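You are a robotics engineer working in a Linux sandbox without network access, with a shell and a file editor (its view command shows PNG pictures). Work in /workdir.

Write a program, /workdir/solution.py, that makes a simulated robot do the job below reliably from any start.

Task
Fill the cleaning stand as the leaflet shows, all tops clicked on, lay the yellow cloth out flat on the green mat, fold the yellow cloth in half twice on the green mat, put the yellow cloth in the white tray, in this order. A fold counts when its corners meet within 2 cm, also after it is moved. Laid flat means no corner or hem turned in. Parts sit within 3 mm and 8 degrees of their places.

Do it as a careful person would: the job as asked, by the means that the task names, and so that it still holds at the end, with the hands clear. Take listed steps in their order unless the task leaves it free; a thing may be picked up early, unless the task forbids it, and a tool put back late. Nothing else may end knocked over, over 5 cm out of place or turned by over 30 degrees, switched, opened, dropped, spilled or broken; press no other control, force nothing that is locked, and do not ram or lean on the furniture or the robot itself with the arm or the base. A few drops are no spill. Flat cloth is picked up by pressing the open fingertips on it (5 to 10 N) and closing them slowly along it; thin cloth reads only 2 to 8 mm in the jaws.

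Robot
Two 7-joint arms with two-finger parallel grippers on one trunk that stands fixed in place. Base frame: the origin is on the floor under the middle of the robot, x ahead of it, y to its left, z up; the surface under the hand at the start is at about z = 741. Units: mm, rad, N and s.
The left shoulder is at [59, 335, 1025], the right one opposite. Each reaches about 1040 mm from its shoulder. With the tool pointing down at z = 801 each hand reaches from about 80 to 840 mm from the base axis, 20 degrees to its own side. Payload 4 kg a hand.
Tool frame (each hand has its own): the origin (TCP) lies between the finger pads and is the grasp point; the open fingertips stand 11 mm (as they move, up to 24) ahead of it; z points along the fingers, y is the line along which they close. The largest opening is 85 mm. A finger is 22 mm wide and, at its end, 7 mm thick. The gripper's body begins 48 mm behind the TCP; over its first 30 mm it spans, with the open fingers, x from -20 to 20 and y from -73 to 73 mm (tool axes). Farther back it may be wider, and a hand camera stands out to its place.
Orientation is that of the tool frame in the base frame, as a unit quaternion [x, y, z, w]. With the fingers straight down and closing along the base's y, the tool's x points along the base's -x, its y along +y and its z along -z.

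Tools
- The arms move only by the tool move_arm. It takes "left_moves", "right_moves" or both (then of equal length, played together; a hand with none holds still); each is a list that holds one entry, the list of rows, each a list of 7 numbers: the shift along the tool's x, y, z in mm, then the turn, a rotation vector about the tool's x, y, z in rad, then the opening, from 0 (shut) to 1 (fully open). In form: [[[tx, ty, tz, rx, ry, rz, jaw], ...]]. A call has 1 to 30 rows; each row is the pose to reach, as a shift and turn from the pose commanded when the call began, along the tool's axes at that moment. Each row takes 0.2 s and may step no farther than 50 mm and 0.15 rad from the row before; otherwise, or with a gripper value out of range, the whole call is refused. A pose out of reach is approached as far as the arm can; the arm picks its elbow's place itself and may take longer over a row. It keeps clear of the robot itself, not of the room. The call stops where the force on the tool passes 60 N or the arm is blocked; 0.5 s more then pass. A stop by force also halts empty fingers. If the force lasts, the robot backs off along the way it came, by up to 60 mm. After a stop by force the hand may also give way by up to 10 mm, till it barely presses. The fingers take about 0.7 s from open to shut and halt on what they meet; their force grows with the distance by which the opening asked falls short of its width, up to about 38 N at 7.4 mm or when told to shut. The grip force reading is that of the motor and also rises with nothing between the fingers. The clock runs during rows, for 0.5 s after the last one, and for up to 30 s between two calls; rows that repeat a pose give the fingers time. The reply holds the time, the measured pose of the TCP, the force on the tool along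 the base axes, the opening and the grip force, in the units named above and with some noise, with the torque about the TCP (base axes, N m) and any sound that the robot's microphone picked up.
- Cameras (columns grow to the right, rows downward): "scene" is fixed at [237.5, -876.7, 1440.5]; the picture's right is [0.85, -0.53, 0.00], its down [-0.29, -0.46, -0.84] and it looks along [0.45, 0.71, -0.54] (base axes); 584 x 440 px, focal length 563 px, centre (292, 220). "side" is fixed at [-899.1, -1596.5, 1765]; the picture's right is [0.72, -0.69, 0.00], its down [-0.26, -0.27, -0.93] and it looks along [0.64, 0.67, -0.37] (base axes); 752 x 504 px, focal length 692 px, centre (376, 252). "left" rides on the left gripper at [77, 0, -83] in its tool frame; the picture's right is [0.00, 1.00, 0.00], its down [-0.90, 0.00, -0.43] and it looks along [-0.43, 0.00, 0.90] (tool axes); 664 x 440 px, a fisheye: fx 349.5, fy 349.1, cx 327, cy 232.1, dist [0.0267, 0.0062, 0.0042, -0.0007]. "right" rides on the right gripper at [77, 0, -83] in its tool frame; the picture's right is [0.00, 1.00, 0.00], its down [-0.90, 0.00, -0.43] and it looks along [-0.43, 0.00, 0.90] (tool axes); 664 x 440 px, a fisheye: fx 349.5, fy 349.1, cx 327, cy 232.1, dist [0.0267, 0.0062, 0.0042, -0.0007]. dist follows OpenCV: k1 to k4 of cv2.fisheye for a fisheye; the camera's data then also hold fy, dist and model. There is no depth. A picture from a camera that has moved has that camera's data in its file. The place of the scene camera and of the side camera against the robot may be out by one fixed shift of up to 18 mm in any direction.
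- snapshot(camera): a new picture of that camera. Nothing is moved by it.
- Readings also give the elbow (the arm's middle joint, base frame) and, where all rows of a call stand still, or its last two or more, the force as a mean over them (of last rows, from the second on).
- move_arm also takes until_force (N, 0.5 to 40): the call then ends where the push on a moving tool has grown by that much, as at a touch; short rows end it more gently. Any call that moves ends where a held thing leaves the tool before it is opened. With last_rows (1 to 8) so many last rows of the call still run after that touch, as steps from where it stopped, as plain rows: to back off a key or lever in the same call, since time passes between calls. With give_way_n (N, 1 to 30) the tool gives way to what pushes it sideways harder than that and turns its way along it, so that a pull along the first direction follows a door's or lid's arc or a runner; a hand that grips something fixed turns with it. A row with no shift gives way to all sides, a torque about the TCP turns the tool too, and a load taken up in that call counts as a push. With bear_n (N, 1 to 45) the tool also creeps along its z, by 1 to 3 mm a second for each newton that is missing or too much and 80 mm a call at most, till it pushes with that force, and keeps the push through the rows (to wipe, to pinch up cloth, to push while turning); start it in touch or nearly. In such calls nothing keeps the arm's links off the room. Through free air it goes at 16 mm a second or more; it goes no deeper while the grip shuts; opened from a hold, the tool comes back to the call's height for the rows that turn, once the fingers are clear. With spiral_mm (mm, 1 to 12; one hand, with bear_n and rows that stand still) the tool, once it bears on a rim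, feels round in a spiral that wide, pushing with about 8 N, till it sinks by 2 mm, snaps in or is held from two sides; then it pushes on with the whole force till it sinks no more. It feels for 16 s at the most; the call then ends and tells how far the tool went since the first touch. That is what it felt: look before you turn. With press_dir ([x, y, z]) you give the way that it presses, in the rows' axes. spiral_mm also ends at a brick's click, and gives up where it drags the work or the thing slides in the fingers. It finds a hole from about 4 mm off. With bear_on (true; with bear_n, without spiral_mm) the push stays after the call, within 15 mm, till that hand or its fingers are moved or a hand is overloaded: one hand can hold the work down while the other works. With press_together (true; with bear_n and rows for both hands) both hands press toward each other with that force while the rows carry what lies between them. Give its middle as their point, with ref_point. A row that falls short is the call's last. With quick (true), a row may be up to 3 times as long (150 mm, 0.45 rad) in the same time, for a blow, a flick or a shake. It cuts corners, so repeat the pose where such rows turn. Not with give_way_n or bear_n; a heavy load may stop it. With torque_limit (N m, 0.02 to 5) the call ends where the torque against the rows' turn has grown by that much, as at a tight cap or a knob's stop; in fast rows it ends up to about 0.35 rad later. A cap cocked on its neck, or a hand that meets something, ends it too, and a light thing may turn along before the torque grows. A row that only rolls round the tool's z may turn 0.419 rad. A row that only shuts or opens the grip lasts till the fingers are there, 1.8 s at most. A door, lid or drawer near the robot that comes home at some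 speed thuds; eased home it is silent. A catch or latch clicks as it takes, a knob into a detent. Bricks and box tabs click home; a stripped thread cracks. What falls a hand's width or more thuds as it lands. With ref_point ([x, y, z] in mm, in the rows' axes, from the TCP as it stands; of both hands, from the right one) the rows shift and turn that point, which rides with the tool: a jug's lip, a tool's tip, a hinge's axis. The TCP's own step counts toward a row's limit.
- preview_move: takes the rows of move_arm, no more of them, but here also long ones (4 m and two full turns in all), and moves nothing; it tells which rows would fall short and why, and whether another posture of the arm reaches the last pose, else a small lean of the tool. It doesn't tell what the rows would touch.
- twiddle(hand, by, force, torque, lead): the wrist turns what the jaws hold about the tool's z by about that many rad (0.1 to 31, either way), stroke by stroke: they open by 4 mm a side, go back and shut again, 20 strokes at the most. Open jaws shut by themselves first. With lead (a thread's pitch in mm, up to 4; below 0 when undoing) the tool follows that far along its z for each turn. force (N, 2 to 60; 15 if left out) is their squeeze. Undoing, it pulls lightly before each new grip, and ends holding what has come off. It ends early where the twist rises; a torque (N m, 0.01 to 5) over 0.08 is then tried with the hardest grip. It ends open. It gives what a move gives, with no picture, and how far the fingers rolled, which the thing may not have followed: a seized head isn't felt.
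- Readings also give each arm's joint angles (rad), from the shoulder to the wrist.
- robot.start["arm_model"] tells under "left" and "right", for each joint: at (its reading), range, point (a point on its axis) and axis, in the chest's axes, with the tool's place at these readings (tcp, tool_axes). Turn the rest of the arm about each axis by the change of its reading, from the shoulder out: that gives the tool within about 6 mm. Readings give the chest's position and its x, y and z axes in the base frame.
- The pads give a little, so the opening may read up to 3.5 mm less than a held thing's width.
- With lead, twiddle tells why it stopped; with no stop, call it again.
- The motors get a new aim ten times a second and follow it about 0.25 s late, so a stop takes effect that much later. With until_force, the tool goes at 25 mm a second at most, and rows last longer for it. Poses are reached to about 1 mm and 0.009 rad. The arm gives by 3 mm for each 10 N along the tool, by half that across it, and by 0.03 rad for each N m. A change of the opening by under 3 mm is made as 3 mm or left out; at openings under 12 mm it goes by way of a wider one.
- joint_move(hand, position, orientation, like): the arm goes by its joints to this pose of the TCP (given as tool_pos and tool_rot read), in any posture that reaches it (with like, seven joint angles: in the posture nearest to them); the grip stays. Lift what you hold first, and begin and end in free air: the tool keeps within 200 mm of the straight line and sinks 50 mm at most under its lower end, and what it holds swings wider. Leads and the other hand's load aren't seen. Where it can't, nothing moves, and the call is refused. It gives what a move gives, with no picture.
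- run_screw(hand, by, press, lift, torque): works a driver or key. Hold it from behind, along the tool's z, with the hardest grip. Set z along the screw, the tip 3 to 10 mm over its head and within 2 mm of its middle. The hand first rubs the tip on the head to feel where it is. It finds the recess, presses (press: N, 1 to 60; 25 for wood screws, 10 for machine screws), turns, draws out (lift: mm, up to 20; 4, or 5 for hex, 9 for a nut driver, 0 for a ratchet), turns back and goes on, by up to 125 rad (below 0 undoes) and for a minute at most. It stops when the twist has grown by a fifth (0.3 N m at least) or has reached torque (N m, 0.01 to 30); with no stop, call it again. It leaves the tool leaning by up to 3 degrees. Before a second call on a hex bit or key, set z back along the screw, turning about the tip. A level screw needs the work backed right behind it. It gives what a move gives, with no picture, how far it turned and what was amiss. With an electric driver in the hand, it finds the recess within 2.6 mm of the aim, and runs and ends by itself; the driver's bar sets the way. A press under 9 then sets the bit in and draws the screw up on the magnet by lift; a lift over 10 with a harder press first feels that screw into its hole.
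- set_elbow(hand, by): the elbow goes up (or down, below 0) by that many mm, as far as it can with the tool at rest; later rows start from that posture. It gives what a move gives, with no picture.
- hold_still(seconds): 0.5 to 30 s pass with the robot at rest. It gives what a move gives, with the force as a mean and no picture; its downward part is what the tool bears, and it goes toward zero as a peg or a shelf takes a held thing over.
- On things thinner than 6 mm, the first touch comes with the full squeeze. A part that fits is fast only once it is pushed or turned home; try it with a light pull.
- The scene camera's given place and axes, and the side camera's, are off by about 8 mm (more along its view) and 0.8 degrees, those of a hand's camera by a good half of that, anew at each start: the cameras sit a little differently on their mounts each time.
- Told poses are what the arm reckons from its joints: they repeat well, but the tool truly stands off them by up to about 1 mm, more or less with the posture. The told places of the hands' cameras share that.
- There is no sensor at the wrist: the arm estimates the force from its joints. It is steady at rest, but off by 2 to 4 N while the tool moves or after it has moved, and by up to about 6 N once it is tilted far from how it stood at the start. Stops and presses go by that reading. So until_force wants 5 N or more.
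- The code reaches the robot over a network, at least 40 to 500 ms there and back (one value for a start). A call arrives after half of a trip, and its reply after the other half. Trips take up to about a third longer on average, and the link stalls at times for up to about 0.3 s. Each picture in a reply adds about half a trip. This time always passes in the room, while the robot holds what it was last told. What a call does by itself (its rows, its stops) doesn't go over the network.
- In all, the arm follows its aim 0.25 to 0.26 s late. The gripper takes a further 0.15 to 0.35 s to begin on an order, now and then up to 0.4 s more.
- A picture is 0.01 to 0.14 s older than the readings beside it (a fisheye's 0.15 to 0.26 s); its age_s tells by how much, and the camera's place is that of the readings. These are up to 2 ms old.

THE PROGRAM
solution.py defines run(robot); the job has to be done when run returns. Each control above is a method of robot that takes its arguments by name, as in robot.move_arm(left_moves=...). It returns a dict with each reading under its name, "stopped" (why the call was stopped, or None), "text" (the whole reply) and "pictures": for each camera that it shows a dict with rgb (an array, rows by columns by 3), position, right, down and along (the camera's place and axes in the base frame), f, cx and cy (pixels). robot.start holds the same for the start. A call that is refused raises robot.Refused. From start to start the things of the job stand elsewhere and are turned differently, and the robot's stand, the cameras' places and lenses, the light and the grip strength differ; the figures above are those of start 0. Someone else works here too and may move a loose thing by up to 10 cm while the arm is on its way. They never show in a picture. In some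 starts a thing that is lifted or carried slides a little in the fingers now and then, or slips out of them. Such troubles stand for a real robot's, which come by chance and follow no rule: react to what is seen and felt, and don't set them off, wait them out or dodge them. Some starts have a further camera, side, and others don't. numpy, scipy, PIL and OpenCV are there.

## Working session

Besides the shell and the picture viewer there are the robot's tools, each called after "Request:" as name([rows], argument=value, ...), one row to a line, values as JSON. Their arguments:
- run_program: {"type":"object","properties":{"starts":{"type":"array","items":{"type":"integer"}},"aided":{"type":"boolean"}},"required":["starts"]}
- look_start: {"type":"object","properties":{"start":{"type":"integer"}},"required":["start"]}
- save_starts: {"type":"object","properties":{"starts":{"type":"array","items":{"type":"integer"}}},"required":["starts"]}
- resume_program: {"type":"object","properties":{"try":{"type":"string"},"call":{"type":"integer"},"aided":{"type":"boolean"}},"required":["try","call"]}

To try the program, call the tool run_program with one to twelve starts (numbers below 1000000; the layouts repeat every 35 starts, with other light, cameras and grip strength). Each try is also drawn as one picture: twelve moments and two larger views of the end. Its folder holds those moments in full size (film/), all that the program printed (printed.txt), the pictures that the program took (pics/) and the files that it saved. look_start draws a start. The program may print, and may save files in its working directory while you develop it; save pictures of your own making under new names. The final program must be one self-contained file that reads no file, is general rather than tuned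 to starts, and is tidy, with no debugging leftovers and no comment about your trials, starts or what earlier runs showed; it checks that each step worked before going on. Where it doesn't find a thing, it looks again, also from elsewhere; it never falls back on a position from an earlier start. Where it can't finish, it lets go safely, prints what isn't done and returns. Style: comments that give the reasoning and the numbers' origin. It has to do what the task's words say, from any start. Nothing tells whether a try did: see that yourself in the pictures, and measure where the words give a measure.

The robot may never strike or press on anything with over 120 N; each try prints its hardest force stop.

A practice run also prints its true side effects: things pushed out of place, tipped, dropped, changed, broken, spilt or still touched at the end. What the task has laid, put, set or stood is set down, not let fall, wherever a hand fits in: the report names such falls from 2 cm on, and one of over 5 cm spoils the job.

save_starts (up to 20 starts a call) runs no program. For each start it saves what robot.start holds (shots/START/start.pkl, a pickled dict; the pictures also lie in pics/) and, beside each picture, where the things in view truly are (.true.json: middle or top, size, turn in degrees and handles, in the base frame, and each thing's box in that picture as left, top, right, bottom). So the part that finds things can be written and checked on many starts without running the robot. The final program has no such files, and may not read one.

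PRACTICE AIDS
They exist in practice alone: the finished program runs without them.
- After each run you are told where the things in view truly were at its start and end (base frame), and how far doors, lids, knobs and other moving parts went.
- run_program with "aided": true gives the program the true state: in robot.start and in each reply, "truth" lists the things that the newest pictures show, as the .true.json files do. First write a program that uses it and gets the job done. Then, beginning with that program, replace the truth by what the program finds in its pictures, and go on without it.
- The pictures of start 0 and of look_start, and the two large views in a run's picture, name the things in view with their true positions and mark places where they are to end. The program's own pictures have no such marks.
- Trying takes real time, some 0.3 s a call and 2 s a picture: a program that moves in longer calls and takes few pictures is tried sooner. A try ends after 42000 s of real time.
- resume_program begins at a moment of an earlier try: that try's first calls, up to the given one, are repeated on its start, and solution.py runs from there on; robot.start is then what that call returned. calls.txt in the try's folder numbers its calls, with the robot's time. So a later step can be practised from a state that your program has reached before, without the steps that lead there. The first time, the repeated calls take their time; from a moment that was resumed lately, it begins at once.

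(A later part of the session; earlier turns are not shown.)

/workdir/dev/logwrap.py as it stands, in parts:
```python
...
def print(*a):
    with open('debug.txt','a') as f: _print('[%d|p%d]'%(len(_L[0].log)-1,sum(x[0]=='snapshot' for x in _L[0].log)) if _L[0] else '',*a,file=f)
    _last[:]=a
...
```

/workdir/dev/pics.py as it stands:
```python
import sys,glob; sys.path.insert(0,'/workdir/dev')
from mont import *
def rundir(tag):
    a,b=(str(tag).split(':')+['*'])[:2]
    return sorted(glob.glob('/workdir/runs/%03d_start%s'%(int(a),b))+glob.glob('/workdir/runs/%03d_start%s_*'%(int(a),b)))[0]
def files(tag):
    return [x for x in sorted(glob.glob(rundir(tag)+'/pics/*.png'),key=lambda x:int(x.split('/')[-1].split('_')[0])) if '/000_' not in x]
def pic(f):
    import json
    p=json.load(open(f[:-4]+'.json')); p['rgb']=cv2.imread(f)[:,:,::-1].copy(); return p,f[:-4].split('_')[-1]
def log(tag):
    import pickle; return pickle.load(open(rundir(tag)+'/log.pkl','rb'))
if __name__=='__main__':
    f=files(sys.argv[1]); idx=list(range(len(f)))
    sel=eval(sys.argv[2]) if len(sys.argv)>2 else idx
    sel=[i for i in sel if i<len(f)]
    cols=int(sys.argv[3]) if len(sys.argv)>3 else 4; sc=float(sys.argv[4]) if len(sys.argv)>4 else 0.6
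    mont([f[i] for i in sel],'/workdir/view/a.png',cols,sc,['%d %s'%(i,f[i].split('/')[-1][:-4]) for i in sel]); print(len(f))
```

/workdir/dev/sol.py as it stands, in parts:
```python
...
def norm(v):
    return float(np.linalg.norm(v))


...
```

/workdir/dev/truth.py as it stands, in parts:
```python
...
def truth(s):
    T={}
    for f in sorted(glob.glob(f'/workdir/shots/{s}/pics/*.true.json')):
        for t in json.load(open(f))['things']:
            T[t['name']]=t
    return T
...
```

View /workdir/view/a.png

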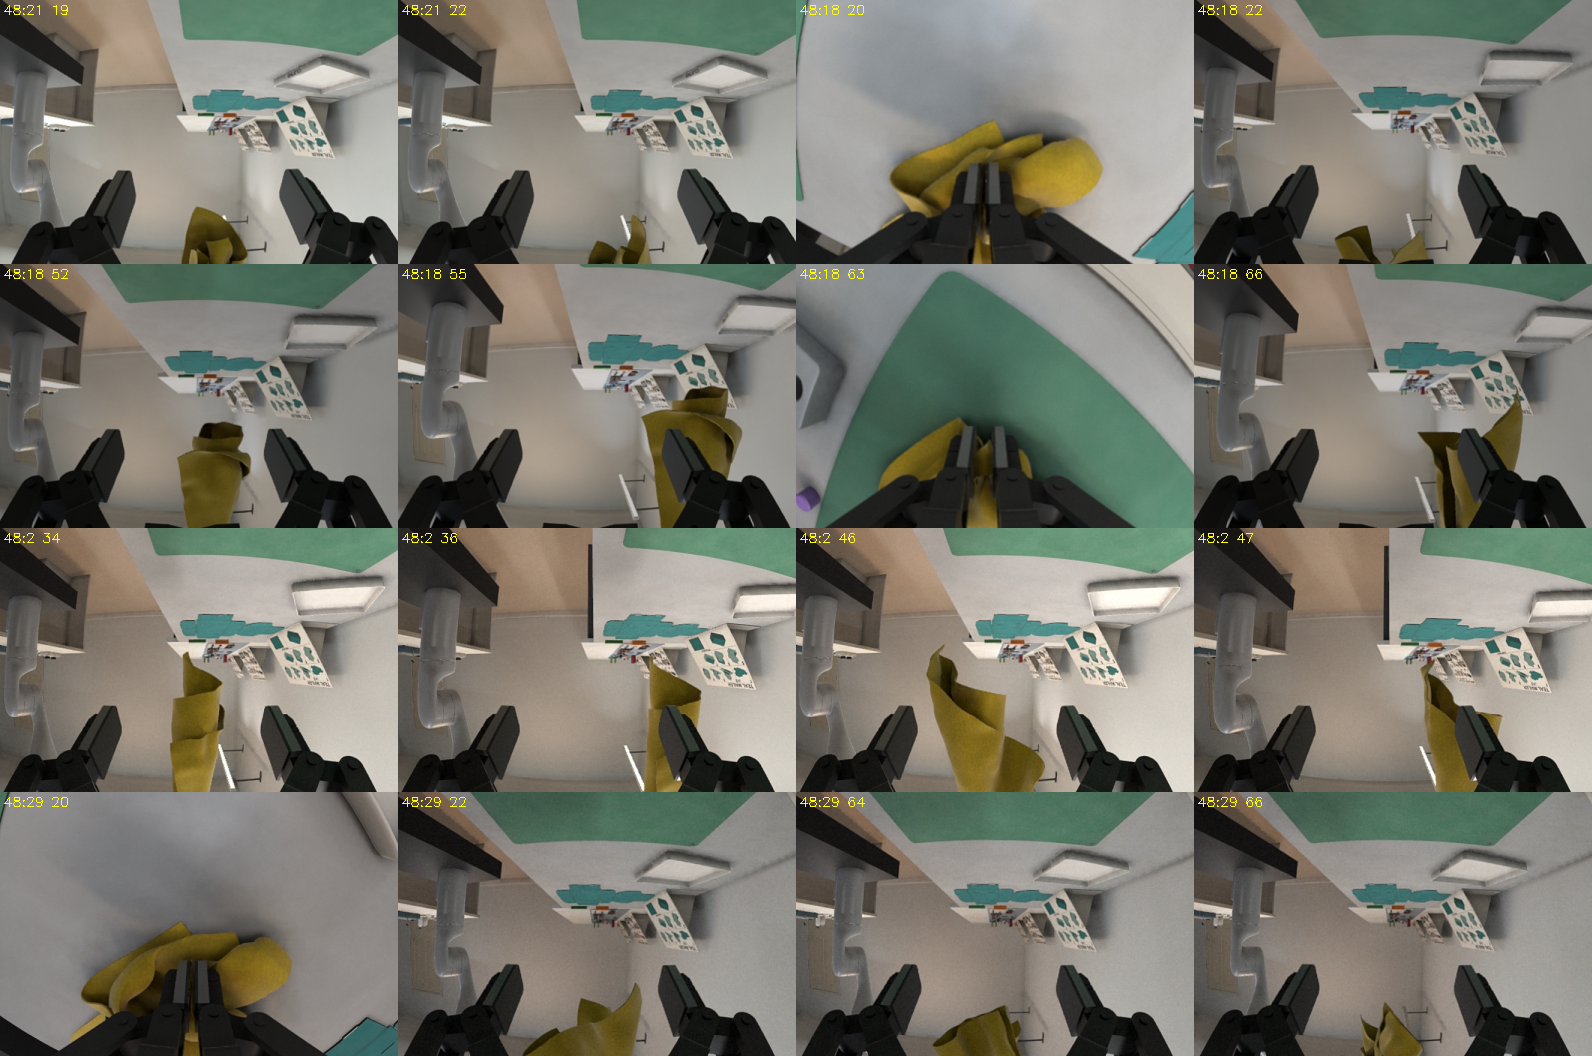

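```bash
cd /workdir/dev && python3 top.py 5 320 48:12,42,48,54,66,83 48:34,39,45,51,57,80 48:1,72,78,90,117,123 48:2,122,128,134,140,146
```

```text
(no output)
```

View /workdir/view/a.png

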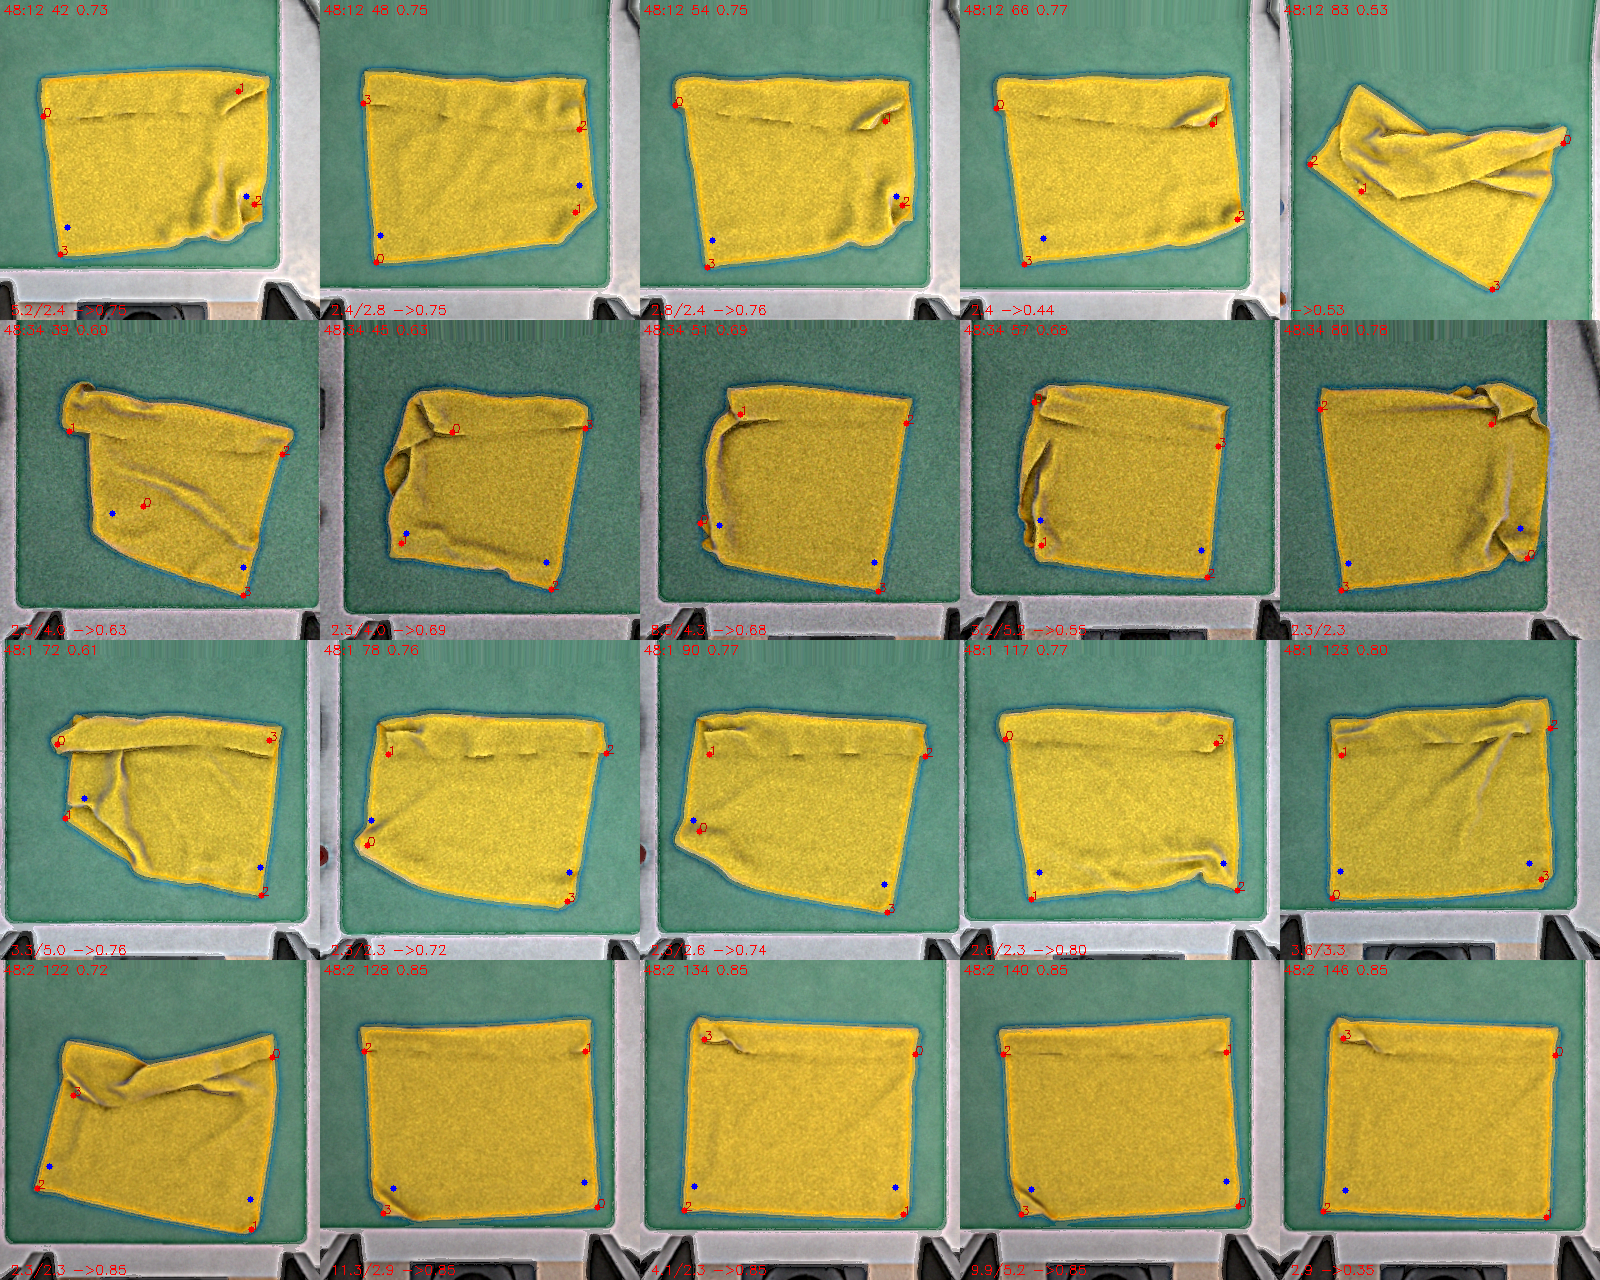

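```bash
cd /workdir/dev && cat truth.py; cat t_cal.py; cat > /tmp/c.py <<'E'
import sys; sys.path.insert(0,'/workdir/dev')
from truth import *
import numpy as np
R=lambda a:np.array([[np.cos(a),-np.sin(a)],[np.sin(a),np.cos(a)]])
for s in range(35):
    T=truth(s); m=T['green mat']; a=np.radians(m['yaw']); a=(a+np.pi/4)%(np.pi/2)-np.pi/4; c=np.array(m.get('centre',m.get('top'))[:2])
    L=lambda t:(np.array(t.get('centre',t.get('top'))[:2])-c)@R(a)
    t=T['white tray']; st=T['cleaning stand']
    def d(p):
        q=np.abs((np.array(p)-L(t))@R(np.radians(t['yaw'])-a))-108; return np.linalg.norm(np.maximum(q,0))+min(q.max(),0)
    print(s,c.round(),L(t).round(),'%.0f'%((t['yaw']-np.degrees(a)+45)%90-45),[round(d(p)) for p in [(-10,-215),(10,-215),(10,-150),(10,-195),(120,-150)]],L(st).round(),'%.0f'%(st['yaw']-np.degrees(a)))
E
python3 /tmp/c.py
```

```text
import json,glob,pickle
def truth(s):
    T={}
    for f in sorted(glob.glob(f'/workdir/shots/{s}/pics/*.true.json')):
        for t in json.load(open(f))['things']:
            T[t['name']]=t
    return T
def start(s): return pickle.load(open(f'/workdir/shots/{s}/start.pkl','rb'))
import sys,time; sys.path.insert(0,'/workdir/dev')
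from pics import *; from sol import *; from truth import truth
import sol
np.set_printoptions(precision=2,suppress=True,linewidth=200)
class Run:
    def __init__(s,tag,mo=None):
        s.tag=tag; s.f=files(tag); s.L=log(tag); s.st=[]; s.tr=[]; s.call=[]; last=s.L[0][2]; T={}
        for k,(n,kw,r) in enumerate(s.L):
            if 'time_s' in r: last=r
            t=r.get('truth') or []
            for x in (t['things'] if isinstance(t,dict) else t): T[x['name']]=x
            if n=='snapshot': s.st.append(last); s.tr.append(dict(T)); s.call.append(k)
        s.mo=mo or {h:np.zeros(7) for h in HANDS}
    def view(s,i):
        p,h=pic(s.f[i]); r=s.st[i]
        return View(p,h,(np.array(r[h+'_tool_pos']),Rotation.from_quat(r[h+'_tool_rot']).as_matrix()),r[h+'_opening'],s.mo[h])
    def cal(s,sel=range(12),verbose=False):
        V=[s.view(i) for i in sel]; t=time.time(); s.mat,s.mo=calibrate(V,rough_mat(V,741)); mat,mo=s.mat,s.mo
        if verbose: print(s.tag,mat.centre,'%.2f %.2f'%(np.degrees(mat.yaw),mat.half*2),*[np.r_[mo[h][:3],np.degrees(mo[h][3:6]),100*mo[h][6]] for h in HANDS],'med %.2f'%np.median(abs(calibrate.fit.fun)),'%.1fs'%(time.time()-t))
        return s
NAMES=dict(zip(['screen spray bottle','dust blower bulb','glue remover bottle','swab tube','lens brush','spray cap','blower nozzle','dropper cap','swab cap'],[SPRAY,BULB,GLUE,TUBE,BRUSH,SPRAY_CAP,NOZZLE,DROPPER_CAP,SWAB_CAP]))
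sol.ERR=lambda p:''; sol.TRUE=lambda p:''
def load(tag):
    import pickle; m,mo=pickle.load(open(rundir(tag)+'/cal.pkl','rb')); R=Run(tag,mo); R.mat=Mat(*m); return R
sol.BAD=lambda p:FalseTraceback (most recent call last):
  File "/tmp/c.py", line 8, in <module>
    t=T['white tray']; st=T['cleaning stand']
      ~^^^^^^^^^^^^^^
KeyError: 'white tray'
```

```bash
cd /workdir/dev && sed -i "s/    t=T\['white tray'\]; st=T\['cleaning stand'\]/    t=T.get('white tray'); st=T.get('cleaning stand')\n    if not t or not st: print(s,'-'); continue/" /tmp/c.py && python3 /tmp/c.py
```

```text
0 -
1 -
2 -
3 -
4 -
5 [651. -45.] [ 166. -352.] 17 [77, 69, 131, 88, 99] [ 67. 330.] -90
6 [581.  25.] [ 123. -381.] -2 [62, 55, 120, 75, 123] [ 73. 329.] -90
7 -
8 -
9 -
10 -
11 -
12 [638.   7.] [ 206. -328.] 32 [104, 92, 147, 109, 89] [ 70. 329.] -90
13 -
14 -
15 [590. -25.] [ 168. -336.] 6 [64, 47, 98, 60, 82] [ 72. 329.] -90
16 [584. -15.] [ 134. -379.] 9 [77, 73, 137, 93, 120] [ 68. 330.] -90
17 -
18 -
19 -
20 -
21 -
22 -
23 -
24 -
25 -
26 -
27 [643.  -2.] [ 124. -364.] -12 [55, 37, 91, 51, 101] [ 74. 330.] -90
28 -
29 [570. -34.] [ 224. -356.] -11 [149, 130, 152, 134, 82] [ 71. 330.] -90
30 -
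31 [589. -32.] [ 170. -344.] 0 [75, 56, 101, 66, 86] [ 68. 331.] -90
32 -
33 -
34 -
```

```bash
cd /workdir/dev && cat ed.py; cat src/30_mat.py | head -40; grep -n "def \|^class " src/60_fitter.py src/55_bench.py; sed -n '/def fill/,$p' src/60_fitter.py
```

```text
def sub(f,a,b):
    import glob; f=glob.glob('/workdir/dev/src/%s*.py'%f)[0]; s=open(f).read(); assert s.count(a)==1,(f,a,s.count(a)); open(f,'w').write(s.replace(a,b))
def cut(f,a,b,new):
    import glob; f=glob.glob('/workdir/dev/src/%s*.py'%f)[0]; s=open(f).read(); i=s.index(a); j=s.index(b,i) if b else len(s); open(f,'w').write(s[:i]+new+s[j:])
# ---------------------------------------------------------------- mat and camera calibration

MAT_THICKNESS = 2.0
# The workplace, from the middle of the mat in the mat's axes: the bench's front and left
# edges, the wall beside it (found by touch), and the nearest that the leaflet stands.
BENCH_FRONT, BENCH_LEFT, WALL, LEAFLET = -244.0, 528.0, 551.0, 210.0


class Mat:
    """The green mat. Its axes (x away from the robot, y to the left) are the bench's."""

    def __init__(self, x, y, z, yaw, side):
        self.centre = np.array([x, y, z])
        self.z, self.bench_z, self.yaw, self.half = z, z - MAT_THICKNESS, yaw, side / 2
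        self.rot = turn(UP * yaw)

    def to_base(self, local):
        return self.centre + np.asarray(local, float) @ self.rot.T

    def to_local(self, point):
        return (np.asarray(point, float) - self.centre) @ self.rot

    def ground(self, point):
        return self.z if np.abs(self.to_local(point)[:2]).max() < self.half else self.bench_z


def green(view):
    return view.hued(115, 165, 0.2)


def rough_mat(views, z):
    """The square round the green seen in the views, taking it to lie at height z."""
    points = [view.on_plane(outline(found[0]), z)[:, :2]
              for view in views if (found := blobs(green(view), 8000))]
    if not points:
        raise Trouble("the green mat is not in view")
    (x, y), size, degrees = cv2.minAreaRect(np.vstack(points).astype(np.float32))
    return Mat(x, y, z, wrap(4 * np.radians(degrees)) / 4, max(size))


src/60_fitter.py:11:class Fitter:
src/60_fitter.py:16:    def __init__(self, rig, bench):
src/60_fitter.py:21:    def in_hand(self):
src/60_fitter.py:24:    def rise(self, height):
src/60_fitter.py:32:    def survey(self, attempt=0):
src/60_fitter.py:42:    def swing_over(self, pos, rot):
src/60_fitter.py:47:    def way_across(self, pos, rot):
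src/60_fitter.py:64:    def cross(self, pos, rot):
src/60_fitter.py:71:    def grip_pose(self, part, yaw, pitch, roll):
src/60_fitter.py:85:    def plan_grip(self, part):
src/60_fitter.py:115:    def close_look(self, shape, pos, rot):
src/60_fitter.py:129:    def approach(self, shape):
src/60_fitter.py:145:    def pick(self, shape):
src/60_fitter.py:162:    def slide_in_hand(self, view):
src/60_fitter.py:173:    def check_hold(self):
src/60_fitter.py:178:    def upright_pitch(self):
src/60_fitter.py:182:    def let_go(self):
src/60_fitter.py:187:    def set_down(self):
src/60_fitter.py:208:    def look_into_stand(self, shape):
src/60_fitter.py:220:    def push_from_above(self, shape, foot):
src/60_fitter.py:235:    def fit(self, place):
src/60_fitter.py:280:    def confirm(self, shape, views):
src/60_fitter.py:290:    def inspect(self):
src/60_fitter.py:303:    def put_in_place(self, shape):
src/60_fitter.py:322:    def recover(self, attempt):
src/60_fitter.py:332:    def fill(self):
src/55_bench.py:7:class Bench:
src/55_bench.py:10:    def __init__(self, mat):
src/55_bench.py:15:    def missing(self):
src/55_bench.py:18:    def seat(self, shape):
src/55_bench.py:23:    def parts(self, without=None):
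src/55_bench.py:26:    def cloud(self, without=None):
src/55_bench.py:29:    def hand_corners(self, pose, opening):
src/55_bench.py:33:    def wall_gap(self, pose, opening):
src/55_bench.py:36:    def clearance(self, pose, opening, cloud, held=None):
src/55_bench.py:47:    def hidden(self, view, shape, place=None):
src/55_bench.py:58:    def search(self, shapes, views):
src/55_bench.py:69:    def survey(self, views):
src/55_bench.py:83:    def sight(self, part, views, freedoms, floor=-np.inf, held=None):
src/55_bench.py:91:    def seen_seated(self, shape, views, held=None):
src/55_bench.py:94:    def align_stand(self, places):
src/55_bench.py:96:        def nudged(by):
src/55_bench.py:99:        def misfit(by):
src/55_bench.py:105:    def find_hole(self, body, view, held):
src/55_bench.py:114:    def find_body(self, body, views):
src/55_bench.py:122:    def free_spot(self, near):
    def fill(self):
        setbacks, lost = [], True
        # Nine parts of up to three grips each, and some to spare for slips.
        for _ in range(45):
            try:
                if lost:
                    self.recover(len(setbacks))
                    lost = False
                if not (missing := self.bench.missing()):
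                    return self.inspect()
                print('=====', missing[0].name, len(setbacks), self.rig.state['time_s']) #DEV
                self.put_in_place(missing[0])
            except Trouble as trouble:
                print('TROUBLE', trouble) #DEV
                setbacks, lost = setbacks + [str(trouble)], True
                if setbacks.count(str(trouble)) > 5:
                    raise
        raise Trouble("the stand takes too many tries")
```

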